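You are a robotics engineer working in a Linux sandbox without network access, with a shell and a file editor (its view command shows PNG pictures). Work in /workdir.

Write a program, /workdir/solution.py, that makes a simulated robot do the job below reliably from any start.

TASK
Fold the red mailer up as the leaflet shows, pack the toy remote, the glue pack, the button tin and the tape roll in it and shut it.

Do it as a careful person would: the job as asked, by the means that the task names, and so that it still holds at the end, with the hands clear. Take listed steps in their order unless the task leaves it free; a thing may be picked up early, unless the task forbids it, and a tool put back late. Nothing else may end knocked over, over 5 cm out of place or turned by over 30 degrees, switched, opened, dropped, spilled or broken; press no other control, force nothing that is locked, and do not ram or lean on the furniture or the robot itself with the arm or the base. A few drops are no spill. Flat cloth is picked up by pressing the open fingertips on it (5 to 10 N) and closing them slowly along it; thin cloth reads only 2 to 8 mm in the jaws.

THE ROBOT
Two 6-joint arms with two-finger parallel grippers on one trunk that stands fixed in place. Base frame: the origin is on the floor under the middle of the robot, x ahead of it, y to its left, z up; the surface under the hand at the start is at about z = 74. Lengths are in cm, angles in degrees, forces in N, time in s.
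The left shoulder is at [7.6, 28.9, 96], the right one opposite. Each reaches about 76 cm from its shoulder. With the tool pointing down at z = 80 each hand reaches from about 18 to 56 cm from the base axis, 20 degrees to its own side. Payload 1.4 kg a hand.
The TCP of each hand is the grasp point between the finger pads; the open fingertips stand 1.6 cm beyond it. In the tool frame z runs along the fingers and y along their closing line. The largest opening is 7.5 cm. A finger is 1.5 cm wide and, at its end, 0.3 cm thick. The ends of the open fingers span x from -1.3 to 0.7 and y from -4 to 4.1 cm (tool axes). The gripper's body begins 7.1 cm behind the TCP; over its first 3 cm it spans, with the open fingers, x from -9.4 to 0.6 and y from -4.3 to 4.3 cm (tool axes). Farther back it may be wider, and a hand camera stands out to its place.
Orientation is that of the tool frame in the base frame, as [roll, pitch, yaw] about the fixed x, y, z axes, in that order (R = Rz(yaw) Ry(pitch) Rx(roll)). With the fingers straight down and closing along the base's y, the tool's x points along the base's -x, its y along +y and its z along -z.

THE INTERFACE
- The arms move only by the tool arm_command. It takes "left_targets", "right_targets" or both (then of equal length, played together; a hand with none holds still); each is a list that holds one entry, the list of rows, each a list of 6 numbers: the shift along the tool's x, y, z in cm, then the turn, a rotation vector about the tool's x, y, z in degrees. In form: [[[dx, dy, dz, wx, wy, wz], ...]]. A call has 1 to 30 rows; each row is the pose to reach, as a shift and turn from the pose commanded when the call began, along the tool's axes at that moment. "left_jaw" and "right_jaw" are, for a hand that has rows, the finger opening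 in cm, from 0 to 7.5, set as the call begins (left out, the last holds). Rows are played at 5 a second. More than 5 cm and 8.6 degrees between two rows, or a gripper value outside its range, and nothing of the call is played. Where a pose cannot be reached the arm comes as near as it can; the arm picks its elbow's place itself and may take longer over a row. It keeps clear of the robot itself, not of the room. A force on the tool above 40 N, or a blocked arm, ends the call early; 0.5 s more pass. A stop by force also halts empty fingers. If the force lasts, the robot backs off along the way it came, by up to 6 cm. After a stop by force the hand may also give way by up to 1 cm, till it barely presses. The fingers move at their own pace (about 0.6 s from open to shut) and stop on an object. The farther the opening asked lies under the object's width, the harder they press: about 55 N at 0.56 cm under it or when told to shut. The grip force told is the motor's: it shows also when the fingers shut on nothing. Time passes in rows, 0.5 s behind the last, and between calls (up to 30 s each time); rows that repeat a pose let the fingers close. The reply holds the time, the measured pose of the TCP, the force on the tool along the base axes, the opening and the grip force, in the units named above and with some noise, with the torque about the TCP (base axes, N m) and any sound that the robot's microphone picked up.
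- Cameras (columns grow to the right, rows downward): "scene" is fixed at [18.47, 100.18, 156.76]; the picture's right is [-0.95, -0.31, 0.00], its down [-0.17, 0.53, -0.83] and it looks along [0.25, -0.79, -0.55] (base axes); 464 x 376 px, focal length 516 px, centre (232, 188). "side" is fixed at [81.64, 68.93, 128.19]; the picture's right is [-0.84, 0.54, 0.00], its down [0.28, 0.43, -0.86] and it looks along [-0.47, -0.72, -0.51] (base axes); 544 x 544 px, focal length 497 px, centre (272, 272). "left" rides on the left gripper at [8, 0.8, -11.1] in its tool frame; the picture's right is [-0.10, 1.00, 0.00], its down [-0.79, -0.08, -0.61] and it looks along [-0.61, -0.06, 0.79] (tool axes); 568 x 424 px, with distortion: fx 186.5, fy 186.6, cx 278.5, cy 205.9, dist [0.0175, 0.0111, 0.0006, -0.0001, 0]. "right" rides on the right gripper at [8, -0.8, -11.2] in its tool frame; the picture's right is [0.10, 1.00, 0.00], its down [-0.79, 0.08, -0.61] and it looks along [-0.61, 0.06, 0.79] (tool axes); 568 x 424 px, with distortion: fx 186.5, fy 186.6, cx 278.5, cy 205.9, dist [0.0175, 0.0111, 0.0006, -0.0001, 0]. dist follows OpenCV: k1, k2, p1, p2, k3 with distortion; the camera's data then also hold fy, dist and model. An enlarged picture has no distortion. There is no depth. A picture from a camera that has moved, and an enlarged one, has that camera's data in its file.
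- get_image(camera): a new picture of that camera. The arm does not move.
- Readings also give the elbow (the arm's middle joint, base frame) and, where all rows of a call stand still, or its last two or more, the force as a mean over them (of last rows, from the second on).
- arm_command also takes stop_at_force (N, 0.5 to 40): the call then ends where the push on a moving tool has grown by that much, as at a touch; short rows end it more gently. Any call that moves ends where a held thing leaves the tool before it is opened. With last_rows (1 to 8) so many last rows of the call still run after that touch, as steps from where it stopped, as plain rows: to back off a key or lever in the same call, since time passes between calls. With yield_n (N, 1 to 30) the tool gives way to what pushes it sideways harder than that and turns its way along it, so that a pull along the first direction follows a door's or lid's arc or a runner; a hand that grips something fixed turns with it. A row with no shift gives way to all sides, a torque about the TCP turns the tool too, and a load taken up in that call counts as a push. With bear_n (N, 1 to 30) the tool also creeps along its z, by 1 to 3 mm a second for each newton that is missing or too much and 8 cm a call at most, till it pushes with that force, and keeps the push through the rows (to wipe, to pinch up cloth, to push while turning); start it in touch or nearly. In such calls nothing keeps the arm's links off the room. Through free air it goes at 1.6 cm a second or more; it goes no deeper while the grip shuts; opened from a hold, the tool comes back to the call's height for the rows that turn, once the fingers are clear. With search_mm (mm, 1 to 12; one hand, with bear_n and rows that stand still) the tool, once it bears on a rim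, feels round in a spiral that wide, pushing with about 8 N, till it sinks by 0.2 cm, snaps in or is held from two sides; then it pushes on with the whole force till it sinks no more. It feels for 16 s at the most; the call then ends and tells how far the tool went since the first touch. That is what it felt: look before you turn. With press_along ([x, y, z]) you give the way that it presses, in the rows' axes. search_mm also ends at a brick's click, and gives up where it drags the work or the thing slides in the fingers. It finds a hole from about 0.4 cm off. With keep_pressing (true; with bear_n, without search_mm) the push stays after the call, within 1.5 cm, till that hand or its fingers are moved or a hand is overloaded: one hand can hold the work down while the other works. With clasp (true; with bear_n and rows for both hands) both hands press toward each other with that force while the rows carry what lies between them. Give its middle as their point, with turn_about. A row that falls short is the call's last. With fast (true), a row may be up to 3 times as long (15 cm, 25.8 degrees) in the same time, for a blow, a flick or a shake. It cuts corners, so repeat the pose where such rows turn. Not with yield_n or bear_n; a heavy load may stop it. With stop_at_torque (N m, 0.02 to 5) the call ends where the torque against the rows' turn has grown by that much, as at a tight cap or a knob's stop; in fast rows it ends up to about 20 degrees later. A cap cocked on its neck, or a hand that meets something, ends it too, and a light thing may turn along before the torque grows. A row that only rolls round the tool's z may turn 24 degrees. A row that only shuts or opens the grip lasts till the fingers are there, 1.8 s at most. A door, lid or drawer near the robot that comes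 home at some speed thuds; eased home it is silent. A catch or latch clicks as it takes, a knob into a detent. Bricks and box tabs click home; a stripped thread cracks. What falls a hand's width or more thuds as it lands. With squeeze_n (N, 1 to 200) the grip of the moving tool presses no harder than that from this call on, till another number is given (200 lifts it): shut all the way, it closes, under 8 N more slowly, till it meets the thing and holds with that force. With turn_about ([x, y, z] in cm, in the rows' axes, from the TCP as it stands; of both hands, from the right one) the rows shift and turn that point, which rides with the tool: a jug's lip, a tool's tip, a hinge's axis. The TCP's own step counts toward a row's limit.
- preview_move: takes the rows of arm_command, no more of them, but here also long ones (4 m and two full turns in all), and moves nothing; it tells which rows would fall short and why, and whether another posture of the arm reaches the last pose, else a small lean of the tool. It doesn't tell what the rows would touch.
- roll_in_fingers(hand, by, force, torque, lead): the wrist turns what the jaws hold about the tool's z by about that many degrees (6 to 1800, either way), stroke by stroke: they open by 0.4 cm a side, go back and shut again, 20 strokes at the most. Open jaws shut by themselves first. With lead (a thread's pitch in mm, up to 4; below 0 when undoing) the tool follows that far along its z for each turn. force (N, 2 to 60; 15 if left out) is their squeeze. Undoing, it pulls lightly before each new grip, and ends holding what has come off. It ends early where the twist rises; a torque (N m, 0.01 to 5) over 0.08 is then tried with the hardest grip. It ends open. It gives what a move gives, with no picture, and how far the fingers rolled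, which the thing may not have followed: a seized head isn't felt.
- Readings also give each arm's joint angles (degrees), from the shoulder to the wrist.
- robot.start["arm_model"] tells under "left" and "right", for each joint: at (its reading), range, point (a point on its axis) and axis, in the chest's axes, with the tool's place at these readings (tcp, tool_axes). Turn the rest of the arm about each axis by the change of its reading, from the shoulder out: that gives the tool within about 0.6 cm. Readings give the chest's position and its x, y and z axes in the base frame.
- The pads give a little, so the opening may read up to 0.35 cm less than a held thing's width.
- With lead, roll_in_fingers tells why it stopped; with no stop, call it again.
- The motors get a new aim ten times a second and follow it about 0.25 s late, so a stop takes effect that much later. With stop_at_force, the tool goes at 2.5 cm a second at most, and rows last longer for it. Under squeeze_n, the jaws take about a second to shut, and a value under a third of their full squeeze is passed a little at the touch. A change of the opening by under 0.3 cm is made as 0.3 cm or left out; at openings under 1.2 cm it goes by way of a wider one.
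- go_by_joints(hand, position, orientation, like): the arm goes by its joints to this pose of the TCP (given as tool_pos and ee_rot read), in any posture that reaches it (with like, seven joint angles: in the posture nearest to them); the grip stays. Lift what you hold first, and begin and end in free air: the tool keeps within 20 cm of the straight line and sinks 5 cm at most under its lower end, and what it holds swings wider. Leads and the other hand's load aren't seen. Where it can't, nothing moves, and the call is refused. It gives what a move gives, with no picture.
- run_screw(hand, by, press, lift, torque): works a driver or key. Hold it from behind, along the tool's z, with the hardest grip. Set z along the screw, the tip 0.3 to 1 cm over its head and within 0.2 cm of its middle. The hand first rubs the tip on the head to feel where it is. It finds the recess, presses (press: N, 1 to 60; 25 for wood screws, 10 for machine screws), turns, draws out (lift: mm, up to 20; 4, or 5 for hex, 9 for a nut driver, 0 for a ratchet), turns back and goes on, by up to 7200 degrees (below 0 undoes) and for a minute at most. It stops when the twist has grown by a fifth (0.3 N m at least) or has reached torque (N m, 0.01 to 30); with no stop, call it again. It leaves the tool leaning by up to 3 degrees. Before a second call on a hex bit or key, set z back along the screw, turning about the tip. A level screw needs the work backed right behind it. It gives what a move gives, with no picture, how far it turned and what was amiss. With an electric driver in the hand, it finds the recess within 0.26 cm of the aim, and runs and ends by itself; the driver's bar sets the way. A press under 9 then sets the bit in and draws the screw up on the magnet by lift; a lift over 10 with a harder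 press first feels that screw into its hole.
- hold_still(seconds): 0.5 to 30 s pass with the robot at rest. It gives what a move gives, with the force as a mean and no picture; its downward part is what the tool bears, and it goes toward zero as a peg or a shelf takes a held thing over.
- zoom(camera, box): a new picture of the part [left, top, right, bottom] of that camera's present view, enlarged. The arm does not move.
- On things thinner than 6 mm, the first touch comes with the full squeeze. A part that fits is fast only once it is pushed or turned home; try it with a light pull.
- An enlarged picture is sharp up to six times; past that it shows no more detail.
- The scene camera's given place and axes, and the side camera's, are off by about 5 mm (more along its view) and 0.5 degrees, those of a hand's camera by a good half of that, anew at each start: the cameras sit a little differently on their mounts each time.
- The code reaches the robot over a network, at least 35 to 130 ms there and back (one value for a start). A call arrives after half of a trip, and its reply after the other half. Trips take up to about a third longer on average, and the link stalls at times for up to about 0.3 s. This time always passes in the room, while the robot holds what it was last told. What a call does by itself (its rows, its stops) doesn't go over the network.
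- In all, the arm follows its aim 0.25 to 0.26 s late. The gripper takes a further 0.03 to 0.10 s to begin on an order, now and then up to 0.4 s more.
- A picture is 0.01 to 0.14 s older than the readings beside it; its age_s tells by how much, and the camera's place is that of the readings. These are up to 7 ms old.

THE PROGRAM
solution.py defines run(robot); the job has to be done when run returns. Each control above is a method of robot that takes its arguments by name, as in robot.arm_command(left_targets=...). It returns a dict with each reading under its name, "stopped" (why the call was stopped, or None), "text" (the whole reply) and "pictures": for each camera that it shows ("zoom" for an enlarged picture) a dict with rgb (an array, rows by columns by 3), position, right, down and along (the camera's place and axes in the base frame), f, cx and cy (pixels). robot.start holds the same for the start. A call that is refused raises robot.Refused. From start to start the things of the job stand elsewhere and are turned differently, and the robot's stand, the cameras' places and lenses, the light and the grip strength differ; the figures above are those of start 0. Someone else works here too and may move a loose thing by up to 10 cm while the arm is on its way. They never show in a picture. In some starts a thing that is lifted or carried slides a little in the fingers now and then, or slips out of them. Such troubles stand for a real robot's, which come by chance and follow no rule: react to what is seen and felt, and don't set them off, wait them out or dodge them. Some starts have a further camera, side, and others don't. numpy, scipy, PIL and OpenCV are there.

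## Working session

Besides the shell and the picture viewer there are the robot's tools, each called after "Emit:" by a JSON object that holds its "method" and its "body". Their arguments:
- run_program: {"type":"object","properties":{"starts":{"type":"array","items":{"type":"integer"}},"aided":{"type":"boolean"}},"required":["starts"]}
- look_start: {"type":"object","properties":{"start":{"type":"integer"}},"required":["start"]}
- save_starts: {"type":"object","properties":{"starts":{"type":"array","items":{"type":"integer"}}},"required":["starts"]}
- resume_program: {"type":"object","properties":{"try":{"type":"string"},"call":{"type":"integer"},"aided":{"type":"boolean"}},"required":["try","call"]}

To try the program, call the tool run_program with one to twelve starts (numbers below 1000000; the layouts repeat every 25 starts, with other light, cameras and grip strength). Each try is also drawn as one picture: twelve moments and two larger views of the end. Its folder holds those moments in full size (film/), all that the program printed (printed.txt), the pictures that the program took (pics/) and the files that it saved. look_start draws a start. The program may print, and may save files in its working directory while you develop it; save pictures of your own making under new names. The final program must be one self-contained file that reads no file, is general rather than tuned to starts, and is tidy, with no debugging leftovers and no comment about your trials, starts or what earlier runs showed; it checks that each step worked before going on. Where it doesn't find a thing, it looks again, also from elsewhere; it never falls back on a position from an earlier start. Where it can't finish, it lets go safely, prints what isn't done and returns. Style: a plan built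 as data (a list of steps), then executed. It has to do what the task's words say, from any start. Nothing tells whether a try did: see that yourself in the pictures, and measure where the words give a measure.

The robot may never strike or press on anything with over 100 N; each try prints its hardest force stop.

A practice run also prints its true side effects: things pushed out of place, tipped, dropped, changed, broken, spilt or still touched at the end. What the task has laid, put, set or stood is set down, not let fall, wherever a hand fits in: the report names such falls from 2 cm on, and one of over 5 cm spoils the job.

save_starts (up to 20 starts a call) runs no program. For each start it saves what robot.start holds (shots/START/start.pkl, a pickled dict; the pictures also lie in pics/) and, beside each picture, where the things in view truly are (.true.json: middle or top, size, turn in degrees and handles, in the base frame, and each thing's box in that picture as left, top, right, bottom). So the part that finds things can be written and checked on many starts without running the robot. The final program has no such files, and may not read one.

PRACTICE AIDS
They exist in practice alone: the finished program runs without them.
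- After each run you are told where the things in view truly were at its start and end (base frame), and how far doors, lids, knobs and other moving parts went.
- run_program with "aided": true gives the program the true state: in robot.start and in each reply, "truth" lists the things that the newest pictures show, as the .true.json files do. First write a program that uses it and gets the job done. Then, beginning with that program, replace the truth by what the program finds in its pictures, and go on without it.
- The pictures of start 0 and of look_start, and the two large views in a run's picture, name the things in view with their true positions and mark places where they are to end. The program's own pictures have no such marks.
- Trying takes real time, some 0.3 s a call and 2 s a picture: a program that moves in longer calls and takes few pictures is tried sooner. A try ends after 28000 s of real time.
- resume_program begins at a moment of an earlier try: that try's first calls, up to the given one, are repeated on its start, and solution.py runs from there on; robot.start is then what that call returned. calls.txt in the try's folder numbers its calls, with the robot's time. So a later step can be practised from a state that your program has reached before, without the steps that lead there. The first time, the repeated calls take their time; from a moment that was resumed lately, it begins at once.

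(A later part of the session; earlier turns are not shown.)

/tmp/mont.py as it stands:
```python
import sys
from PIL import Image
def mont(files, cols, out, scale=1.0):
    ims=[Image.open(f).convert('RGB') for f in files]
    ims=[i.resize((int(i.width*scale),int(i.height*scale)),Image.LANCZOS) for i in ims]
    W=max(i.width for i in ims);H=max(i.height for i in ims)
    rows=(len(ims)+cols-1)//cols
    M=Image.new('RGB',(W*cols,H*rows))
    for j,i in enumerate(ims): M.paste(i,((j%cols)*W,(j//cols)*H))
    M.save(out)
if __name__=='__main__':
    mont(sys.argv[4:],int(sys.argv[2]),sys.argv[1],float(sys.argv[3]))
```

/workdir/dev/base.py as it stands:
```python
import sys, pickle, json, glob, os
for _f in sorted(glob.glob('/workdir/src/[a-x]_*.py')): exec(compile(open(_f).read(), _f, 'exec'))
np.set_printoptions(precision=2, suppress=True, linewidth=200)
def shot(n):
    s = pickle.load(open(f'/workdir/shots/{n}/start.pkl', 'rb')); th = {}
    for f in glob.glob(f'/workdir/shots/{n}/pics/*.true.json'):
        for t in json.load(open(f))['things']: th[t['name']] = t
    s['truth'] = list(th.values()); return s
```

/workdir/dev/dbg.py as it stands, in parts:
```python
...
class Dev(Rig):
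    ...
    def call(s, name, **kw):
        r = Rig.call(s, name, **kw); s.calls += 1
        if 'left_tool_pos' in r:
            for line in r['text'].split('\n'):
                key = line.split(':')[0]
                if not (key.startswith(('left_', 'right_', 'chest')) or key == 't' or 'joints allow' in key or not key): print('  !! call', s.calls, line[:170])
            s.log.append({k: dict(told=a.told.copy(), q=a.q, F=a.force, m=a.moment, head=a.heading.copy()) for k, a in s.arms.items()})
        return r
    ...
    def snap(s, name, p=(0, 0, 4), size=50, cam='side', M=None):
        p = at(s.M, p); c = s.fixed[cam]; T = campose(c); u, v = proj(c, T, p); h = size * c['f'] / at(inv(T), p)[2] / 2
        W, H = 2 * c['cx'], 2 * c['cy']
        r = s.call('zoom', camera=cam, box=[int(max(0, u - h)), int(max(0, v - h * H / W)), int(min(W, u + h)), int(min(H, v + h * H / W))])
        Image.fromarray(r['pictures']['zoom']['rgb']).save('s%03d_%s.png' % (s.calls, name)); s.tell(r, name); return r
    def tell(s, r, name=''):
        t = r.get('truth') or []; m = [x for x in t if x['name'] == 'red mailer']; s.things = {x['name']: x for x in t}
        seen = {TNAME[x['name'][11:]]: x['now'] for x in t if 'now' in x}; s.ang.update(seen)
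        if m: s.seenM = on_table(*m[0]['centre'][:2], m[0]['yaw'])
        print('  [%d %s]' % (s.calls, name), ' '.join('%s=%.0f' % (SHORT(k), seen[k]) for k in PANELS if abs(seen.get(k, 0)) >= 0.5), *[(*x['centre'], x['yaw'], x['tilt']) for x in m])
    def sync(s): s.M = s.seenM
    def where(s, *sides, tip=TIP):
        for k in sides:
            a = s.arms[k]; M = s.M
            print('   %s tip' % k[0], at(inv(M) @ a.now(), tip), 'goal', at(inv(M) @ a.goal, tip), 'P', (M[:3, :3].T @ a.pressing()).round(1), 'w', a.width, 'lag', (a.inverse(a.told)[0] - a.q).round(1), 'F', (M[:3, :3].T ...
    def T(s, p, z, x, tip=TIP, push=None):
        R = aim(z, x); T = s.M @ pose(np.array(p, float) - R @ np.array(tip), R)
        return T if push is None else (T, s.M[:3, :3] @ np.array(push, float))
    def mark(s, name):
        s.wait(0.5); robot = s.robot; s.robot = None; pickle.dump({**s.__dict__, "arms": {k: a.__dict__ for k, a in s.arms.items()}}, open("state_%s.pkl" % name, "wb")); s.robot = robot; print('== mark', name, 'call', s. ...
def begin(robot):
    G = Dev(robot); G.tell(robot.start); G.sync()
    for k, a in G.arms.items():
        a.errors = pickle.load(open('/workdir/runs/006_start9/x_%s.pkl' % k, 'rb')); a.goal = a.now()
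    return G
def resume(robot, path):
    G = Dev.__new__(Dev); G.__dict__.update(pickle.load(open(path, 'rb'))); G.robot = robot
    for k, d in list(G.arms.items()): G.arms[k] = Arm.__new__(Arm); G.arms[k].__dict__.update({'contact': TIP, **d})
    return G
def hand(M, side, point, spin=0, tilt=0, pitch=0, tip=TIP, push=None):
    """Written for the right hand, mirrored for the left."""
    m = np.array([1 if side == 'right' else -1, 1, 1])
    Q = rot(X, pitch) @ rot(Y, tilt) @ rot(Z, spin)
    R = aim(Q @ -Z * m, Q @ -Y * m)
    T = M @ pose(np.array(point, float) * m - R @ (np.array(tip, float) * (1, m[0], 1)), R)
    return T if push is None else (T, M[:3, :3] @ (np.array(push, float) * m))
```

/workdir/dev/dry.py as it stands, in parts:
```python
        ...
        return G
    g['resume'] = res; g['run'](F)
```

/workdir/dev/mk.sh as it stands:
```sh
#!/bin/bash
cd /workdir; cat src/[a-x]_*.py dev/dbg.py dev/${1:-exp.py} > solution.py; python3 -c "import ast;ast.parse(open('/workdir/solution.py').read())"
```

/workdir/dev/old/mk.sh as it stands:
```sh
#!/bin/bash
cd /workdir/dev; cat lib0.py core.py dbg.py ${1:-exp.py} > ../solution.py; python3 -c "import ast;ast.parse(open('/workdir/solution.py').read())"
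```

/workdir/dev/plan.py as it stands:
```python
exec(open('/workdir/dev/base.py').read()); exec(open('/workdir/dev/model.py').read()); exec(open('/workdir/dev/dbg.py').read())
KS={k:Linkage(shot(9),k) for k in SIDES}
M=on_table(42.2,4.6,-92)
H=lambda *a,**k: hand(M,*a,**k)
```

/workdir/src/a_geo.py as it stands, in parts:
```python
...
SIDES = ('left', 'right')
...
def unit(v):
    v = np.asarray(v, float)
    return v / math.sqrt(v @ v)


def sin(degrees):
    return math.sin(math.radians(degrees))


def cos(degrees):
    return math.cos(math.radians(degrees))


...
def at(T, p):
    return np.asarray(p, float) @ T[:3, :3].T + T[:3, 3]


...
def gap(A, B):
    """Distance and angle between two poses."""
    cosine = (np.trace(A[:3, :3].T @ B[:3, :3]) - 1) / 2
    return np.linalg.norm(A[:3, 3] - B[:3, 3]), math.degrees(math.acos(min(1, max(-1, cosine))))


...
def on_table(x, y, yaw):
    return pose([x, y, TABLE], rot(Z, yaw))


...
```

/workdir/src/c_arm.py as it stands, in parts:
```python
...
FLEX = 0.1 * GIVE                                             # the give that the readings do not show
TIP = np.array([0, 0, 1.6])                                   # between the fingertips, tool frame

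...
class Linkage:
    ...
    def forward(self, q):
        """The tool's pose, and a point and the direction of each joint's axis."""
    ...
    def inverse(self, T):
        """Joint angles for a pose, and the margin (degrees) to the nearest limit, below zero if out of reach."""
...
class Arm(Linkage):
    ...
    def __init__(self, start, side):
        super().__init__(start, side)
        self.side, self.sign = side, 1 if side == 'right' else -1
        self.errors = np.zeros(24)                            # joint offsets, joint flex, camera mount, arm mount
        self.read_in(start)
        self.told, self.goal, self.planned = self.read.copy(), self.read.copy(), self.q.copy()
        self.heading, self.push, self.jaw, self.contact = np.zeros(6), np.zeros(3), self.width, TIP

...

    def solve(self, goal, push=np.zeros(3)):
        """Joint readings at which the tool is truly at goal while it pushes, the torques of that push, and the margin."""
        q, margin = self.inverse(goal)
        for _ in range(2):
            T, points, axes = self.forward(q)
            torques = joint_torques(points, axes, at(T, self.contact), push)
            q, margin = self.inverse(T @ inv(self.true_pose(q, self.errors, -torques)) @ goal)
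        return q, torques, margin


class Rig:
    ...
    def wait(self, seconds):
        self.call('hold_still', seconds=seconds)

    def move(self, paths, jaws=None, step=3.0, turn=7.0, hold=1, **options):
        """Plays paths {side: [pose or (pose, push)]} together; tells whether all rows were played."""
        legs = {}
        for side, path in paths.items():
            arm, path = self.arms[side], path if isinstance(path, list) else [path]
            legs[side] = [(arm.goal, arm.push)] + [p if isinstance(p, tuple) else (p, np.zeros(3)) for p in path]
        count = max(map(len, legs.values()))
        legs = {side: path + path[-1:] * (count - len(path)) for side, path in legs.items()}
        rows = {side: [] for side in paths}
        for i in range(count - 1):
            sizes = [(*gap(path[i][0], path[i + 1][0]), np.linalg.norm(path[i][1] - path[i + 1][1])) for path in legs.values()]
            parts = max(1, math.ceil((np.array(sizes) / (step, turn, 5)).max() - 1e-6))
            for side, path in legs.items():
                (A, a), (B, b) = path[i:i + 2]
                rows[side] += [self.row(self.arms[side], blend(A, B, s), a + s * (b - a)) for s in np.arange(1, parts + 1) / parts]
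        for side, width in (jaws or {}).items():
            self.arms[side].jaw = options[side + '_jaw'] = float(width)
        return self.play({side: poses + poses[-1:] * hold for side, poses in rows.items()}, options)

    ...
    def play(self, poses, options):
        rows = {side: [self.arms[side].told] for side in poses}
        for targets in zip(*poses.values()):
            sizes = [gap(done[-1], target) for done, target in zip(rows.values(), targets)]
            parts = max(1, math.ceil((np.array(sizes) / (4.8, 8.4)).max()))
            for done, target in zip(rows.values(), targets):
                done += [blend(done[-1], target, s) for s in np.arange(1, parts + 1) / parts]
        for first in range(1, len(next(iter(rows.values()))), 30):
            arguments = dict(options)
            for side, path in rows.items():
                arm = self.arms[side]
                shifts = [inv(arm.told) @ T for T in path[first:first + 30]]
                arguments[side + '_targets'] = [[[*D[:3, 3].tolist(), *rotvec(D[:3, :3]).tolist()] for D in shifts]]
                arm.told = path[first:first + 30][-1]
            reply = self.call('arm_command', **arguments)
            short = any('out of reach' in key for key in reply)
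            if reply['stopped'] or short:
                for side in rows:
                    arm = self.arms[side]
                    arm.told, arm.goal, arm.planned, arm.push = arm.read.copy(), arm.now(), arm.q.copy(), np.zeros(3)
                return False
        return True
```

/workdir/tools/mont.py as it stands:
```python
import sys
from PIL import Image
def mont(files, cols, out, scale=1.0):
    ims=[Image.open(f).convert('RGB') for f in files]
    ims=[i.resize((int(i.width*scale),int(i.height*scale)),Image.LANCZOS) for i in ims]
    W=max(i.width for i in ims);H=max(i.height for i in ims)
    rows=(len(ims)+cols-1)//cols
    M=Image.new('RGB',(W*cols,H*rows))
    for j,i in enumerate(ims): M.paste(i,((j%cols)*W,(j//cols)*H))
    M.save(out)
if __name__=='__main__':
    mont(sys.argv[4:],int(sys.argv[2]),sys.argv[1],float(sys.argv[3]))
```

Emit:
{"method": "resume_program", "body": {"try": "023_start9", "call": 16, "aided": true}}

```text
start 9: the program ran to its end; ended at 236 s after 57 calls; force stops 1, the hardest at 40 N; side effects: mailer is still touched; mailer front is still touched; picture: runs/024_start9/film.png
truly, at the start (base frame, cm): red mailer middle [42.2, 4.6, 74.1], turned -92.0 degrees; toy remote middle [46.3, 36.3, 75.7], turned -5.0 degrees; red mailer inside top [42.6, 4.6, 74.3], turned -92.0 degrees; glue pack middle [49.2, -38.2, 75.8], turned -130.0 degrees; button tin middle [39.8, -32.4, 75.8], turned -122.0 degrees; tape roll middle [33.4, 37.8, 75.7], turned 83.0 degrees; red mailer right front ear middle [33.6, -8.0, 74.1], turned to -0.0 degrees (shut 90.0, open 0.0); red mailer right wall top middle [41.7, -12.4, 74.1], turned to 0.0 degrees (shut 90.0, open 0.0); red mailer right outer wall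 middle [41.8, -9.2, 74.1], turned to -0.0 degrees (shut 90.0, open 0.0); red mailer right inner wall middle [41.5, -15.6, 74.1], turned to 0.0 degrees (shut 90.0, open 0.0); red mailer left front ear middle [34.5, 17.7, 74.1], turned to -0.0 degrees (shut 90.0, open 0.0); red mailer front wall middle [34.0, 4.9, 74.1], turned to -0.0 degrees (shut 90.0, open 0.0); red mailer right back ear middle [50.0, -8.6, 74.1], turned to 0.0 degrees (shut 90.0, open 0.0); red mailer left outer wall middle [42.7, 18.3, 74.1], turned to -0.0 degrees (shut 90.0, open 0.0); red mailer left wall top middle [42.8, 21.6, 74.1], turned to 0.0 degrees (shut 90.0, open 0.0); red mailer left inner wall middle [42.9, 24.7, 74.1], turned to 0.0 degrees (shut 90.0, open 0.0)
truly, at the end (base frame, cm): red mailer middle [42.6, 4.7, 74.2], turned -86.0 degrees; toy remote middle [46.3, 36.3, 75.7], turned -5.0 degrees; red mailer inside top [43.0, 4.7, 74.3], turned -86.0 degrees; glue pack middle [49.2, -38.2, 75.8], turned -130.0 degrees; button tin middle [39.8, -32.4, 75.8], turned -122.0 degrees; tape roll middle [33.4, 37.8, 75.7], turned 83.0 degrees; red mailer right front ear middle [37.6, -8.6, 76.9], turned to 0.0 degrees (shut 90.0, open 0.0); red mailer front wall middle [36.7, 4.3, 77.0], turned to 79.8 degrees (shut 90.0, open 0.0); red mailer right outer wall middle [43.5, -9.1, 74.2], turned to 0.2 degrees (shut 90.0, open 0.0); red mailer right wall top middle [43.7, -12.3, 74.2], turned to -0.1 degrees (shut 90.0, open 0.0); red mailer right inner wall middle [43.9, -15.5, 74.2], turned to -0.0 degrees (shut 90.0, open 0.0); red mailer left inner wall middle [41.2, 24.8, 74.2], turned to -0.0 degrees (shut 90.0, open 0.0); red mailer right back ear middle [51.6, -7.6, 74.2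], turned to 0.7 degrees (shut 90.0, open 0.0); goods board middle [42.3, 36.8, 74.4], turned -97.0 degrees; red mailer left wall top middle [41.5, 21.6, 74.2], turned to -0.0 degrees (shut 90.0, open 0.0); red mailer back wall middle [50.9, 5.2, 74.1], turned to -0.0 degrees (shut 90.0, open 0.0)
truly, parts that move: red mailer right front ear turns from 90 (shut) to 0 (open) degrees: -0 at the start, -0 to -0 on the way, 0 at the end; red mailer right wall top turns from 90 (shut) to 0 (open) degrees: 0 at the start, -0.1 to 0 on the way, -0.1 at the end; red mailer right outer wall turns from 90 (shut) to 0 (open) degrees: -0 at the start, -0 to 0.7 on the way, 0.2 at the end; red mailer right inner wall turns from 90 (shut) to 0 (open) degrees: 0 at the start, 0 to 0 on the way, -0 at the end; red mailer left front ear turns from 90 (shut) to 0 (open) degrees: -0 at the start, -0 to -0 on the way, 0 at the end; red mailer front wall turns from 90 (shut) to 0 (open) degrees: -0 at the start, -0 to 111.8 on the way, 79.8 at the end; red mailer right back ear turns from 90 (shut) to 0 (open) degrees: 0 at the start, 0 to 0.7 on the way, 0.7 at the end; red mailer left outer wall turns from 90 (shut) to 0 (open) degrees: -0 at the start, -0 to 0.2 on the way, 0.1 at the end
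all 49 stops so far: 1, the hardest at 40 N
  [50 grasp] front=45 (42.8, 5.2, 74.1, -90.0, 0)
   r tip [ 8.46 -9.47  1.98] goal [ 8.  -6.8  0.3] P [  0.7   3.2 -20.3] w 2.81 lag [-1.4  5.   1.8 -8.4 -0.2 -2.4] F [-1.  -9.2 21.2]
  IK right margin -7 [ 38.  84.  24.  95.  72. -55.]
  !! call 51 stops so far: 1, the hardest at 40 N
  !! call 51 stopped in row 5 (right hand): the held thing left the tool; the commanded pose is now the measured one
  !! call 52 stops so far: 1, the hardest at 40 N
  [53 bent] front=112 (43.5, 5.5, 74.1, -89.0, 0)
   r tip [ 7.31 -4.64  0.51] goal [ 7.35 -4.81  1.  ] P [-0.   0.3  0.7] w 0.22 lag [-0.1  0.4 -0.8  0.6 -0.1  0. ] F [-5.3  8.4  2. ]
  !! call 54 stops so far: 1, the hardest at 40 N
  !! call 55 stops so far: 1, the hardest at 40 N
  [56 rest1] front=60 (42.0, 4.8, 74.2, -89.0, 0)
   r tip [ 8.03 -8.28 -0.1 ] goal [ 8.   -8.32 -0.22] P [ 0.3 -0.2 -5.5] w 5.94 lag [-0.   0.1  0.4  0.1 -1.5 -0. ] F [0.5 1.3 2.2]
  !! call 57 stops so far: 1, the hardest at 40 N
  IK right margin -2 [ 38.  79.  35.  90.  72. -55.]
  !! call 58 stops so far: 1, the hardest at 40 N
  !! call 59 stops so far: 1, the hardest at 40 N
  [60 bent] front=110 (43.8, 5.3, 74.2, -86.0, 0)
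   r tip [ 7.28 -3.15  0.46] goal [ 8.   -5.5   0.35] P [ -0.1  -2.4 -13.2] w 0.22 lag [-1.   5.5  1.2 -4.4 -3.3 -2.9] F [-0.5 -3.9 15. ]
  !! call 61 stops so far: 1, the hardest at 40 N
  !! call 62 stops so far: 1, the hardest at 40 N
  [63 rest30] front=64 RBE=1 RO=1 (42.3, 4.6, 74.2, -88.0, 0)
   r tip [ 7.84 -6.81 -0.05] goal [ 8.   -8.32 -0.22] P [ 0.1 -2.4 -5.4] w 5.94 lag [ 0.3 -0.1  0.5  2.4 -3.4  0.5] F [0.1 2.1 0.8]
  !! call 64 stops so far: 1, the hardest at 40 N
  IK right margin -4 [ 38.  80.  32.  92.  73. -57.]
  !! call 65 stops so far: 1, the hardest at 40 N
  !! call 66 stops so far: 1, the hardest at 40 N
  [67 bent] front=108 RBE=1 RO=1 (44.9, 5.3, 74.2, -84.0, 0)
   r tip [ 7.3  -2.26  0.46] goal [ 8.   -5.5   0.35] P [ -0.3  -3.3 -12.5] w 0.22 lag [-0.9  6.2  0.4 -2.8 -4.7 -2.4] F [ 0.4 -2.2 16. ]
  !! call 68 stops so far: 1, the hardest at 40 N
  !! call 69 stops so far: 1, the hardest at 40 N
  !! call 70 stops so far: 1, the hardest at 40 N
  !! call 71 stops so far: 1, the hardest at 40 N
  [72 rest90] front=64 RBE=1 RO=0 (42.6, 4.6, 74.1, -87.0, 0)
   r tip [ 7.6  -6.82 -0.06] goal [ 8.   -8.34 -0.22] P [ 0.3 -1.9 -6.2] w 5.98 lag [ 0.2 -0.2  0.9  2.4 -3.1  0.5] F [-0.9  2.9  0.8]
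  !! call 73 stops so far: 1, the hardest at 40 N
```

```bash
cd /workdir; head -36 runs/024*/printed.txt | grep -v "stops so far" | cut -c1-190; sed -i "s/or 'joints allow' in key or not key/or 'joints allow' in key or 'stops so far' in key or not key/" dev/dbg.py; cd runs/024*; python3 ../../tools/mont.py /tmp/a.png 3 0.8 s0*up.png s050* s060* s063*
```

```text
  [21 up] front=35 (42.4, 4.7, 74.1, -92.0, 0)
   r tip [  8.36 -10.15   3.07] goal [ 8.   -9.76  2.97] P [  0.1  -0.1 -23.7] w 5.4 lag [ -0.4   6.6   2.4 -12.9  -0.2  -3.1] F [ 1.6 -3.2 23.4]
  [23 back] front=14 (42.3, 4.7, 74.2, -91.0, 0)
   r tip [  8.24 -10.92   0.95] goal [  8.   -10.35   0.83] P [ -0.    0.3 -20.9] w 5.4 lag [ 0.5  5.5  2.9 -4.6 -3.   0.7] F [-2.2  2.6 21.1]
  [26 free] front=14 (42.3, 4.7, 74.2, -91.0, 0)
   r tip [  7.64 -11.46   3.17] goal [  8.  -11.6   3. ] P [ 0.3  0.4 -1.9] w 7.49 lag [ 0.1 -1.3 -0.2  0.5  0.7  0.3] F [-0.1  0.1 -1.7]
  [31 up] front=49 (42.1, 4.8, 74.1, -91.0, 0)
   r tip [  8.44 -10.3    3.25] goal [  8.   -10.09   3.13] P [ -0.4  -0.  -21.4] w 6.19 lag [ -0.5   7.7   1.1 -11.8  -1.3  -3.5] F [ 2.3 -4.  24.4]
  [33 back] front=23 (42.3, 4.8, 74.2, -91.0, 0)
   r tip [  8.24 -11.08   0.99] goal [  8.   -10.36   0.83] P [  0.    0.3 -20.5] w 5.47 lag [ 0.5  5.4  2.9 -4.8 -2.5  0.7] F [-0.9  1.4 19.6]
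  [36 free] front=22 (42.4, 4.8, 74.2, -91.0, 0)
   r tip [  7.71 -11.49   3.04] goal [  8.   -11.58   3.  ] P [ 0.4  0.2 -1.1] w 7.45 lag [ 0.1 -1.3 -0.5  0.7  0.7  0.3] F [-1.6  2.5 -1.6]
  [41 up] front=52 (42.5, 4.9, 74.1, -91.0, 0)
   r tip [ 8.41 -9.92  2.89] goal [ 8.   -9.49  2.79] P [ -0.1   0.  -23.2] w 5.0 lag [ -0.4   6.9   2.1 -13.   -0.4  -3.2] F [ 3.5 -6.2 23.4]
  [43 back] front=32 (42.4, 5.0, 74.2, -90.0, 0)
   r tip [  8.29 -10.6    0.95] goal [  8.   -10.02   0.79] P [ -0.1   0.3 -21.4] w 4.97 lag [ 0.4  5.5  3.  -4.9 -2.9  0.7] F [-0.9  1.9 22.6]
  !! call 44 stopped in row 1 (right hand): the force on the tool passed its limit at 40 N (the readings are from after the stop); the commanded pose is now the measured one
  [46 free] front=26 (42.5, 5.1, 74.3, -90.0, 1)
   r tip [  7.97 -10.45   2.48] goal [  8.  -10.8   3. ] P [-0.1 -1.3  4.3] w 5.9 lag [ 0.8 -1.6 -1.2  1.9  1.1  1. ] F [ 1.2  0.5 -2.5]
== mark three call 47
  [50 grasp] front=45 (42.8, 5.2, 74.1, -90.0, 0)
   r tip [ 8.46 -9.47  1.98] goal [ 8.  -6.8  0.3] P [  0.7   3.2 -20.3] w 2.81 lag [-1.4  5.   1.8 -8.4 -0.2 -2.4] F [-1.  -9.2 21.2]
  IK right margin -7 [ 38.  84.  24.  95.  72. -55.]
  !! call 51 stopped in row 5 (right hand): the held thing left the tool; the commanded pose is now the measured one
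  [53 bent] front=112 (43.5, 5.5, 74.1, -89.0, 0)
   r tip [ 7.31 -4.64  0.51] goal [ 7.35 -4.81  1.  ] P [-0.   0.3  0.7] w 0.22 lag [-0.1  0.4 -0.8  0.6 -0.1  0. ] F [-5.3  8.4  2. ]
  [56 rest1] front=60 (42.0, 4.8, 74.2, -89.0, 0)
```

View /tmp/a.png

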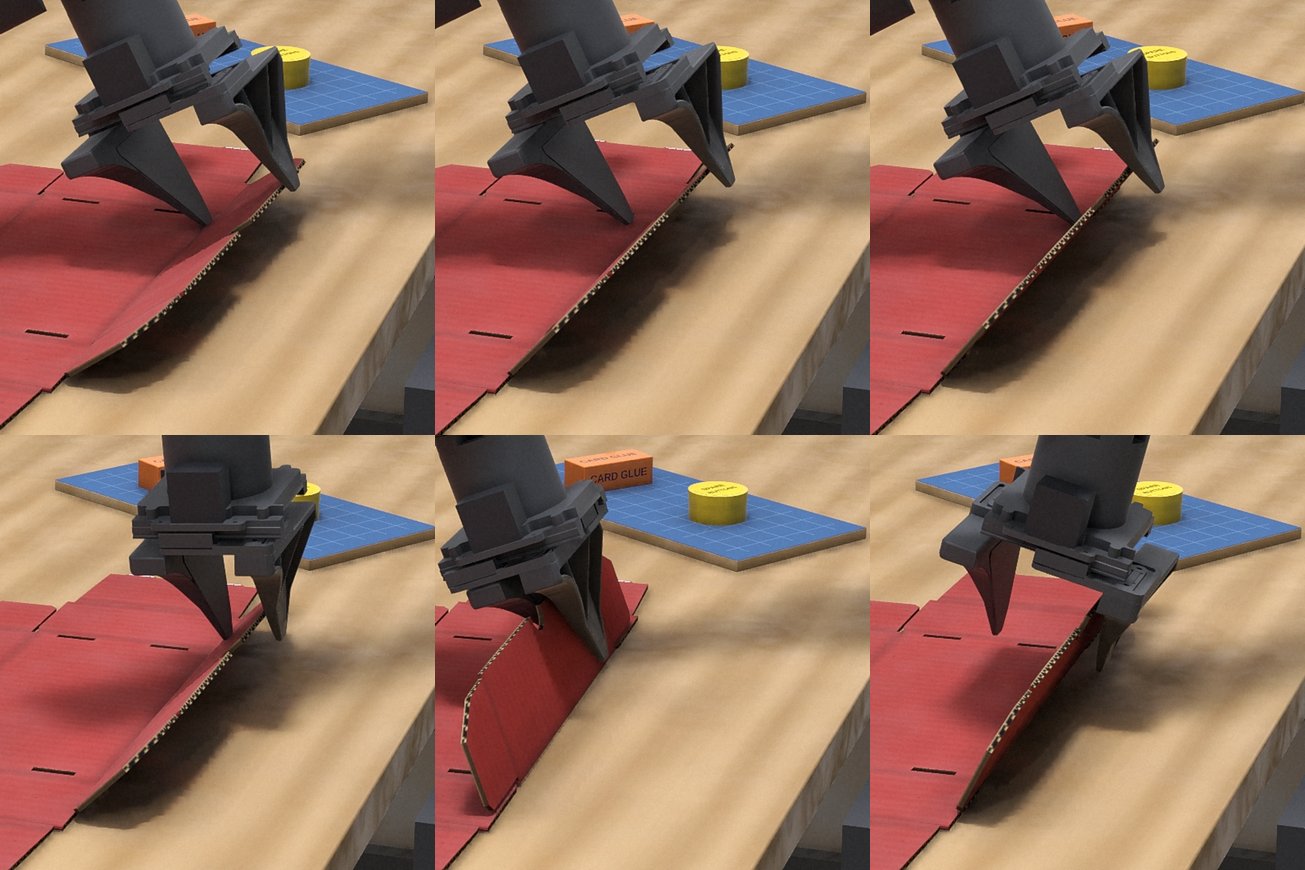

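```bash
cd /workdir; cat > /tmp/p.py <<'EOF'
exec(open('/workdir/dev/plan.py').read())
K=KS['right']
for xc in (35,38,41):
  for yc in (0,5):
    M=on_table(xc,yc,-90)
    for u in (-5,3,8):
        out=[]
        for t in (0,15,30,40):
            ok=[]
            for p in range(-70,61,2):
                r=2.0; w=90-p
                T=hand(M,'right',(u,-5.4-r*cos(w),r*sin(w)+.15),90,t,p); q,m=K.inverse(T); F,pp,aa=K.forward(q)
                if m>6 and min(at(F,K.wrist)[0],pp[3][0]+2)>16.5: ok.append(p)
            out.append('t%d: %d..%d'%(t,min(ok),max(ok)))
        print(xc,yc,'u',u,*out,sep='  ')
EOF
python3 /tmp/p.py
```

```text
35  0  u  -5  t0: -22..40  t15: -36..38  t30: -50..40  t40: -60..42
35  0  u  3  t0: -32..40  t15: -42..38  t30: -52..38  t40: -58..38
35  0  u  8  t0: -36..40  t15: -44..38  t30: -52..36  t40: -56..34
35  5  u  -5  t0: -8..40  t15: -26..38  t30: -44..40  t40: -56..44
35  5  u  3  t0: -26..40  t15: -38..38  t30: -50..40  t40: -60..40
35  5  u  8  t0: -32..40  t15: -42..38  t30: -52..38  t40: -58..38
38  0  u  -5  t0: -16..52  t15: -30..50  t30: -44..52  t40: -54..54
38  0  u  3  t0: -28..52  t15: -36..50  t30: -46..50  t40: -52..48
38  0  u  8  t0: -32..52  t15: -40..48  t30: -46..46  t40: -50..42
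38  5  u  -5  t0: -2..52  t15: -20..50  t30: -36..52  t40: -48..58
38  5  u  3  t0: -22..52  t15: -34..50  t30: -46..52  t40: -54..54
38  5  u  8  t0: -28..52  t15: -36..50  t30: -46..50  t40: -52..48
41  0  u  -5  t0: -10..60  t15: -24..60  t30: -36..60  t40: -46..60
41  0  u  3  t0: -22..60  t15: -32..60  t30: -40..58  t40: -48..50
41  0  u  8  t0: -28..60  t15: -34..60  t30: -42..52  t40: -46..46
41  5  u  -5  t0: 4..60  t15: -14..60  t30: -28..60  t40: -40..60
41  5  u  3  t0: -16..60  t15: -28..60  t30: -40..60  t40: -48..56
41  5  u  8  t0: -22..60  t15: -32..60  t30: -40..58  t40: -48..50
```

```bash
cd /workdir; python3 - <<'EOF'
s=open('src/c_arm.py').read()
s=s.replace("TIP = np.array([0, 0, 1.6]) ","FREE = np.zeros(6)                                            # a push is a force (N) and a moment (N cm)\nTIP = np.array([0, 0, 1.6]) ")
s=s.replace("= np.zeros(6), np.zeros(3), self.width, TIP","= np.zeros(6), FREE, self.width, TIP")
s=s.replace("def solve(self, goal, push=np.zeros(3)):","def solve(self, goal, push=FREE):")
s=s.replace("at(T, self.contact), push)","at(T, self.contact), push[:3]) + axes @ push[3:] / 100")
s=s.replace("(p, np.zeros(3)) for p in path","(p, FREE) for p in path")
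s=s.replace("np.linalg.norm(path[i][1] - path[i + 1][1])) for","np.linalg.norm((path[i][1] - path[i + 1][1])[:3])) for")
s=s.replace("arm.q.copy(), np.zeros(3)","arm.q.copy(), FREE")
open('src/c_arm.py','w').write(s)
s=open('dev/dbg.py').read()
s=s.replace("return T if push is None else (T, M[:3, :3] @ (np.array(push, float) * m))","return T if push is None else (T, np.r_[M[:3, :3] @ (np.array(push, float) * m), M[:3, :3] @ (np.array(moment, float) * m * m[0])])")
s=s.replace("tip=TIP, push=None):\n    \"\"\"Written","tip=TIP, push=None, moment=(0, 0, 0)):\n    \"\"\"Written")
s=s.replace("    return G\ndef hand","        G.arms[k].push = np.r_[G.arms[k].push, 0, 0, 0][:6]\n    return G\ndef hand")
open('dev/dbg.py','w').write(s)
EOF
cat > dev/ops.py <<'EOF'
OTHER = dict(left='right', right='left')
def H(G, *a, **k): return hand(G.M, *a, **k)
def park(G, side, z=14): return H(G, side, (24, -2, z), 0, 15, 10)
def drag(G, x, y, yaw):
    for k in SIDES: G.arms[k].contact = TIP
    for i in range(3):
        A, B = G.M, on_table(x, y, yaw); print('   drag', gap(A, B))
        if gap(A, B)[0] < 1.2 and gap(A, B)[1] < 3: break
        P = lambda M, k, z, f=0: hand(M, k, (8.5, 0, z), 0, 12, 8, push=(0, 0, -f))
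        G.move({k: P(A, k, 4) for k in SIDES}, {k: 0 for k in SIDES}); G.move({k: [P(A, k, 0.3), P(A, k, 0.3, 7)] for k in SIDES}, step=1)
        d = lambda k: 0.3 * 7 * unit(at(B, (8.5 * G.arms[k].sign, 0, 0)) - at(A, (8.5 * G.arms[k].sign, 0, 0)))
        Q = lambda M, k: (P(M, k, 0.3)[0], np.r_[d(k) - 7 * Z, 0, 0, 0])
        G.move({k: [Q(A, k), Q(B, k), P(B, k, 0.3, 7), P(B, k, 0.3), P(B, k, 4)] for k in SIDES}, step=1); G.snap('drag'); G.sync()
def front_wall(G, side='right'):
    a = G.arms[side]
    def see(n): G.snap(n, (4, -6, 3), size=30); G.where(side, tip=a.contact)
    def F(z, p, f=0, w=7.5):
        a.contact = np.array((0, -a.sign * w / 2, 1.6)); return H(G, side, (5, -4.2 - (7.5 - w) / 4, z), 90, 8, p, (0, -w / 2, 1.6), (0, 0, -f))
    for i in range(2):
        G.move({side: [F(3, 3)]}, {side: 7.5}); G.move({side: [F(0.3, 3), F(0.3, 3, 20)]}, step=1)
        G.move({side: [F(0.3, 3, 20)]}, {side: 0}, squeeze_n=12, hold=4); w = a.width
        G.move({side: [F(0.3, -33, 20, w)]}, hold=8); see('up')
        G.move({side: [F(0.3, 0, 15, w), F(0.3, 0, 0, w)]}); G.move({side: [F(0.5, 0), F(3, 0)]}, {side: 7.5}); see('free'); G.sync()
    a.contact = TIP; tip = np.array((0.6, 0, 1.6))
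    def W(w, r=2.0, f=0, m=0, t=32, back=0): return H(G, side, (3, -5.4 - r * cos(w) - back * sin(w), 0.15 + r * sin(w) - back * cos(w)), 90, t, 90 - w, tip, (0, 0, -f), (-m, 0, 0))
    G.move({side: [H(G, side, (3, -9, 7), 90, 20, 20), W(54, 7.5, back=1.2)]}, {side: 3.4}); G.move({side: [W(54, 3.0, back=0.8)]}, step=1); see('around')
    G.move({side: [W(54, 2.8, back=0.4), W(54, 2.8, 6, 25)]}, {side: 0}, squeeze_n=200, hold=4); see('grasp')
    for ww in ((70, 90), (110, 130), (142,)):
        G.move({side: [W(w, 2.8, 12, 0.55 * w + 5) for w in ww]}); see('w%d' % ww[-1])
    G.wait(12); see('held')
    G.move({side: [W(w, 2.8, 6, max(0, 1.3 * (w - 84))) for w in (125, 105, 84)]}); G.move({side: [W(84, 2.8), W(84, 8)]}, {side: 3}); see('free'); G.sync()
EOF
sed -i 's#dev/dbg.py dev/#dev/dbg.py dev/ops.py dev/#' dev/mk.sh
cat > dev/exp.py <<'EOF'
def run(robot):
    G = begin(robot)
    drag(G, 39, 2, -90); G.move({'left': park(G, 'left')}); G.mark('drag')
    front_wall(G); G.mark('front')
EOF
bash dev/mk.sh; python3 - <<'EOF'
s=open('/workdir/dev/dry.py').read()
s=s.replace("    g['resume'] = res;","    if len(sys.argv) > 2: g['Dev'].sync = lambda s: setattr(s, 'M', on_table(*map(float, sys.argv[2:5])) if s.calls else s.seenM)\n    g['resume'] = res;")
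open('/workdir/dev/dry.py','w').write(s)
EOF
python3 dev/dry.py 9 39 2 -90| grep -E "IK|ARMS|Error|Trace|line"
```

```text
Traceback (most recent call last):
  File "<string>", line 1, in <module>
    import ast;ast.parse(open('/workdir/solution.py').read())
               ~~~~~~~~~^^^^^^^^^^^^^^^^^^^^^^^^^^^^^^^^^^^^^
IndentationError: unexpected indent
Traceback (most recent call last):
  File "/workdir/dev/dry.py", line 28, in <module>
    g = {'DRY': True}; exec(open('/workdir/solution.py').read(), g); F = Fake(int(sys.argv[1]))
                       ~~~~^^^^^^^^^^^^^^^^^^^^^^^^^^^^^^^^^^^^^^^^
  File "<string>", line 403
    G.arms[k].push = np.r_[G.arms[k].push, 0, 0, 0][:6]
IndentationError: unexpected indent
```

```bash
cd /workdir; python3 - <<'EOF'
s=open('dev/dbg.py').read()
s=s.replace("        G.arms[k].push = np.r_[G.arms[k].push, 0, 0, 0][:6]\n","    for a in G.arms.values(): a.push = np.r_[a.push, 0, 0, 0][:6]\n")
open('dev/dbg.py','w').write(s)
EOF
bash dev/mk.sh; python3 dev/dry.py 9 39 2 -90| grep -E "IK|ARMS|Error|Trace|line"
```

```text
  IK right margin -15 [ 28.  89.  24. 103.  38. -62.]
```

```bash
cd /workdir; python3 - <<'EOF'
s=open('dev/ops.py').read()
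s=s.replace("t=32, back","t=38, back")
s=s.replace("    for ww in ((70, 90), (110, 130), (142,)):","    top = max(w for w in range(120, 151) if a.solve(W(w, 2.8)[0])[2] > 4); print('top', top)\n    for ww in ((70, 90), (110, 125), (top,)):")
open('dev/ops.py','w').write(s)
EOF
sed -i 's/39, 2, -90/38, 2, -90/' dev/exp.py; bash dev/mk.sh; python3 dev/dry.py 9 38 2 -90| grep -E "IK|ARMS|Error|Trace|line|top"
```

```text
top 140
```

Emit:
{"method": "run_program", "body": {"starts": [9], "aided": true}}

```text
start 9: the program ran to its end; ended at 93 s after 47 calls; force stops 0; side effects: none; picture: runs/025_start9/film.png
truly, at the start (base frame, cm): red mailer middle [42.2, 4.6, 74.1], turned -92.0 degrees; toy remote middle [46.3, 36.3, 75.7], turned -5.0 degrees; red mailer inside top [42.6, 4.6, 74.3], turned -92.0 degrees; glue pack middle [49.2, -38.2, 75.8], turned -130.0 degrees; button tin middle [39.8, -32.4, 75.8], turned -122.0 degrees; tape roll middle [33.4, 37.8, 75.7], turned 83.0 degrees; red mailer right front ear middle [33.6, -8.0, 74.1], turned to -0.0 degrees (shut 90.0, open 0.0); red mailer right wall top middle [41.7, -12.4, 74.1], turned to 0.0 degrees (shut 90.0, open 0.0); red mailer right outer wall middle [41.8, -9.2, 74.1], turned to -0.0 degrees (shut 90.0, open 0.0); red mailer right inner wall middle [41.5, -15.6, 74.1], turned to 0.0 degrees (shut 90.0, open 0.0); red mailer left front ear middle [34.5, 17.7, 74.1], turned to -0.0 degrees (shut 90.0, open 0.0); red mailer front wall middle [34.0, 4.9, 74.1], turned to -0.0 degrees (shut 90.0, open 0.0); red mailer right back ear middle [50.0, -8.6, 74.1], turned to 0.0 degrees (shut 90.0, open 0.0); red mailer left outer wall middle [42.7, 18.3, 74.1], turned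 to -0.0 degrees (shut 90.0, open 0.0); red mailer left wall top middle [42.8, 21.6, 74.1], turned to 0.0 degrees (shut 90.0, open 0.0); red mailer left inner wall middle [42.9, 24.7, 74.1], turned to 0.0 degrees (shut 90.0, open 0.0)
truly, at the end (base frame, cm): red mailer middle [34.2, 2.0, 74.2], turned -101.0 degrees; toy remote middle [46.3, 36.3, 75.7], turned -5.0 degrees; red mailer inside top [34.5, 1.9, 74.3], turned -101.0 degrees; glue pack middle [49.2, -38.2, 75.8], turned -130.0 degrees; button tin middle [39.8, -32.4, 75.8], turned -122.0 degrees; tape roll middle [33.4, 37.8, 75.7], turned 83.0 degrees; red mailer front wall middle [26.1, 3.6, 74.6], turned to 9.2 degrees (shut 90.0, open 0.0); red mailer right front ear middle [23.7, -9.1, 74.6], turned to 0.1 degrees (shut 90.0, open 0.0); red mailer right outer wall middle [31.5, -11.5, 74.2], turned to 0.4 degrees (shut 90.0, open 0.0); red mailer right wall top middle [30.9, -14.7, 74.2], turned to 0.0 degrees (shut 90.0, open 0.0); red mailer left inner wall middle [38.0, 21.8, 74.2], turned to 0.0 degrees (shut 90.0, open 0.0); red mailer back wall middle [42.3, 0.4, 74.2], turned to -0.3 degrees (shut 90.0, open 0.0); red mailer left wall top middle [37.4, 18.7, 74.2], turned to 0.0 degrees (shut 90.0, open 0.0); red mailer right back ear middle [39.7, -12.2, 74.2], turned to 0.0 degrees (shut 90.0, open 0.0); goods board middle [42.3, 36.8, 74.4], turned -97.0 degrees; red mailer left front ear middle [28.6, 16.2, 74.6], turned to 0.0 degrees (shut 90.0, open 0.0)
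truly, parts that move: red mailer right front ear turns from 90 (shut) to 0 (open) degrees: -0 at the start, -0 to 0.1 on the way, 0.1 at the end; red mailer right wall top turns from 90 (shut) to 0 (open) degrees: 0 at the start, 0 to 0 on the way, 0 at the end; red mailer right outer wall turns from 90 (shut) to 0 (open) degrees: -0 at the start, -0 to 1.3 on the way, 0.4 at the end; red mailer right inner wall turns from 90 (shut) to 0 (open) degrees: 0 at the start, 0 to 0 on the way, 0 at the end; red mailer left front ear turns from 90 (shut) to 0 (open) degrees: -0 at the start, -0 to -0 on the way, 0 at the end; red mailer front wall turns from 90 (shut) to 0 (open) degrees: -0 at the start, -0 to 14.3 on the way, 9.2 at the end; red mailer right back ear turns from 90 (shut) to 0 (open) degrees: 0 at the start, 0 to 0 on the way, 0 at the end; red mailer left outer wall turns from 90 (shut) to 0 (open) degrees: -0 at the start, -0 to -0 on the way, -0 at the end
1 -1.7] F [ 0.3  0.5 17. ]
  [22 free]  (37.3, 2.4, 74.2, -92.0, 0)
   r tip [ 5.22 -3.72  3.26] goal [ 5.  -4.2  3. ] P [-0.5 -0.8 -0.5] w 7.49 lag [ 0.5 -0.9 -0.9  0.9 -0.5  0.6] F [-0.1 -0.1 -1.5]
  [27 up] front=14 (37.0, 2.5, 74.2, -93.0, 0)
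   r tip [ 5.15 -3.05 -1.17] goal [ 5.   -4.45  0.3 ] P [ -0.5  -0.9 -17.4] w 0.0 lag [-0.1  4.9  1.6 -8.   1.3 -2.1] F [-0.4  1.8 16.1]
  [30 free] front=13 (34.7, 2.0, 74.2, -99.0, 0)
   r tip [ 5.06 -3.76  3.29] goal [ 5.  -4.2  3. ] P [-0.4 -0.4 -0.4] w 7.49 lag [ 0.4 -1.  -0.6  0.5  0.   0.7] F [-0.2  0.4 -3.1]
  !! call 31 right hand out of reach, approached as far as the arm can: row 5 (row 5: the arm would meet the robot's body; short by 0.5 cm and 6.0 degrees)
  !! call 32 right hand out of reach, approached as far as the arm can: row 5 (row 5: the arm would meet the robot's body; short by 1.0 cm and 5.0 degrees)
  [33 around] front=13 (34.7, 2.0, 74.2, -99.0, 0)
   r tip [ 3.49 -8.35  3.97] goal [ 3.67 -8.4   4.21] P [-0.9  0.7 -2.4] w 3.31 lag [ 0.1  0.  -0.  -0.1  0.1  0.1] F [0.6 1.  2.9]
  !! call 34 right hand out of reach, approached as far as the arm can: row 1 (row 1: the arm would meet the robot's body; short by 1.2 cm and 3.0 degrees)
  [35 grasp] front=13 (34.7, 2.0, 74.2, -99.0, 0)
   r tip [ 3.32 -8.24  3.8 ] goal [ 3.2  -8.2   4.15] P [ 0.8 -0.9  2.4] w 0.0 lag [ 0.1  0.   0.1 -0.1 -0.  -0. ] F [0.3 0.6 2.7]
top 150
  !! call 36 right hand out of reach, approached as far as the arm can: row 2 (row 2: the arm would meet the robot's body; short by 1.6 cm and 3.0 degrees)
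  [37 w90] front=13 (34.7, 2.0, 74.2, -99.0, 0)
   r tip [ 5.03 -8.72  2.11] goal [ 4.71 -8.81  2.76] P [ 3.5 -3.   8.7] w 0.0 lag [ 0.1 -0.1 -0.   0.   0.1  0. ] F [-2.2 -1.3 -0.3]
  [39 w125] front=8 RO=1 (35.1, 2.2, 75.0, -97.0, 8)
   r tip [ 6.12 -7.25  0.42] goal [ 2.53 -3.58  2.75] P [-1.6  1.1 -6.9] w 0.0 lag [-0.3  1.  -0.6 -4.2  3.7 -1.7] F [ 1.  -6.4  7.8]
  [41 w150] front=8 (35.8, 2.2, 74.1, -97.0, 0)
   r tip [ 5.48 -5.83  0.7 ] goal [ 2.53 -2.66  1.73] P [-2.8  3.  -8.3] w 0.0 lag [-0.6  2.  -1.1 -9.2  1.9 -4. ] F [ 2.6 -9.7 12.5]
  [43 held] front=9 (35.9, 2.2, 74.1, -97.0, 0)
   r tip [ 5.48 -5.81  0.75] goal [ 2.53 -2.66  1.73] P [-3.   2.8 -8.8] w 0.0 lag [-0.6  1.8 -0.9 -9.7  2.1 -3.4] F [ 1.8 -7.8 13.3]
  [46 free] front=9 (34.2, 2.0, 74.2, -101.0, 0)
   r tip [ 2.69 -6.25  8.19] goal [ 2.53 -6.27  8.47] P [-0.6  0.2 -1.1] w 2.99 lag [ 0.7 -1.5 -0.9  0.6  1.1  1.1] F [ 1.1  1.4 -2.7]
== mark front call 47
```

```bash
cd /workdir; head -12 runs/025*/printed.txt | cut -c1-190; cd runs/025*; python3 ../../tools/mont.py /tmp/a.png 3 0.8 s0*drag.png s0*up.png s022*
```

```text
  [0 ]  (42.2, 4.6, 74.1, -92.0, 0)
   drag (np.float64(4.93963561409139), 1.999999999999765)
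  [4 drag]  (39.8, 2.9, 74.1, -91.0, 0)
   drag (np.float64(2.012461179749808), 0.9999999999999002)
  [8 drag]  (39.1, 2.6, 74.1, -91.0, 0)
   drag (np.float64(1.252996408614168), 0.9999999999999002)
  [12 drag]  (39.0, 2.5, 74.1, -90.0, 0)
== mark drag call 14
  [19 up]  (38.5, 2.5, 74.1, -91.0, 0)
   r tip [ 5.04 -2.55 -1.07] goal [ 5.  -4.4  0.3] P [ -0.5  -1.5 -18.9] w 0.07 lag [ 0.2  5.2  2.  -7.8  1.1 -1.7] F [ 0.3  0.5 17. ]
  [22 free]  (37.3, 2.4, 74.2, -92.0, 0)
   r tip [ 5.22 -3.72  3.26] goal [ 5.  -4.2  3. ] P [-0.5 -0.8 -0.5] w 7.49 lag [ 0.5 -0.9 -0.9  0.9 -0.5  0.6] F [-0.1 -0.1 -1.5]
```

View /tmp/a.png

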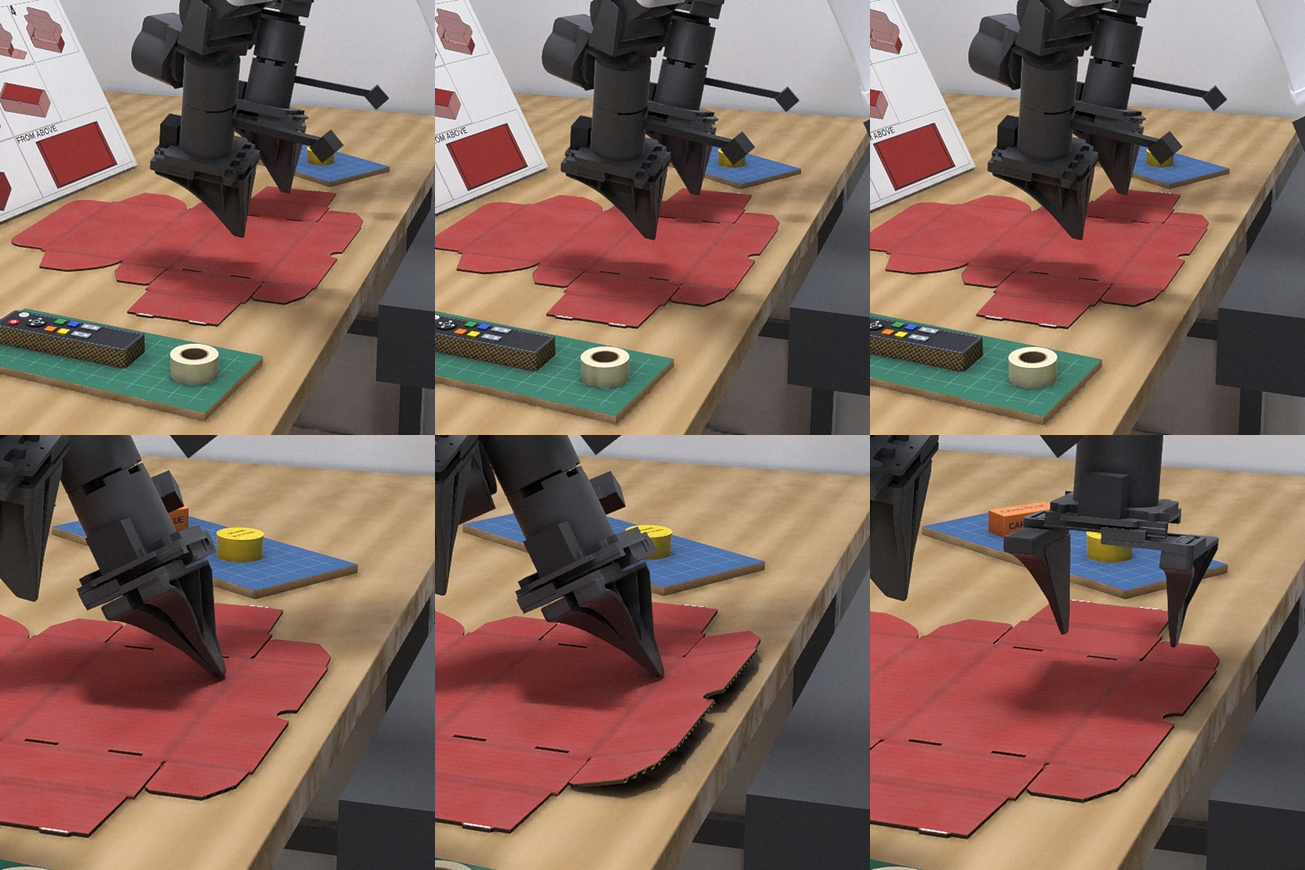

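```bash
cd /workdir; python3 - <<'EOF'
s=open('dev/ops.py').read()
a=s.index("    def F(z, p, f=0, w=7.5):"); b=s.index("    a.contact = TIP; tip = np.array((0.6")
s=s[:a]+'''    def F(z, p, f=0, w=7.5, share=1):
        a.contact = np.array((0, -a.sign * w / 2, 1.6))
        return H(G, side, (7, -4.1 - (7.5 - w) / 4, z), 90, 0, p, (0, -w / 2, 1.6), (0, 0, -f), ((1 - share) * f * w, 0, 0))
    for i in range(5):
        G.move({side: [F(3, 3)]}, {side: 7.5}); G.move({side: [F(0.3, 3), F(0.3, 3.5, 22, share=0.8)]}, step=1)
        G.move({side: [F(0.3, 3.5, 22, share=0.8)]}, {side: 4.8}, squeeze_n=14, hold=4); w = a.width; print('   squeezed', w)
        G.move({side: [F(0.3, 1, 22, w), F(0.3, -29, 22, w)]}, turn=8, hold=3); see('up')
        G.move({side: [F(0.3, 0, 15, w), F(0.3, 0, 0, w)]}); G.move({side: [F(0.5, 0), F(3, 0)]}, {side: 7.5}); see('free'); G.sync()
        if G.ang['front'] > 27: break
'''+s[b:]
open('dev/ops.py','w').write(s)
EOF
cat > dev/exp.py <<'EOF'
def run(robot):
    G = resume(robot, '/workdir/runs/025_start9/state_drag.pkl')
    front_wall(G); G.mark('front')
EOF
bash dev/mk.sh; sed -i "s/def tell(s, r, name=''):/def tell(s, r, name=''):\n        if 'DRY' in globals(): s.ang = {k: 45 for k in PANELS}/" dev/dbg.py; bash dev/mk.sh; python3 dev/dry.py 9 39 2 -90| grep -E "IK|ARMS|Error|Trace|line|top"
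```

```text
top 138
```

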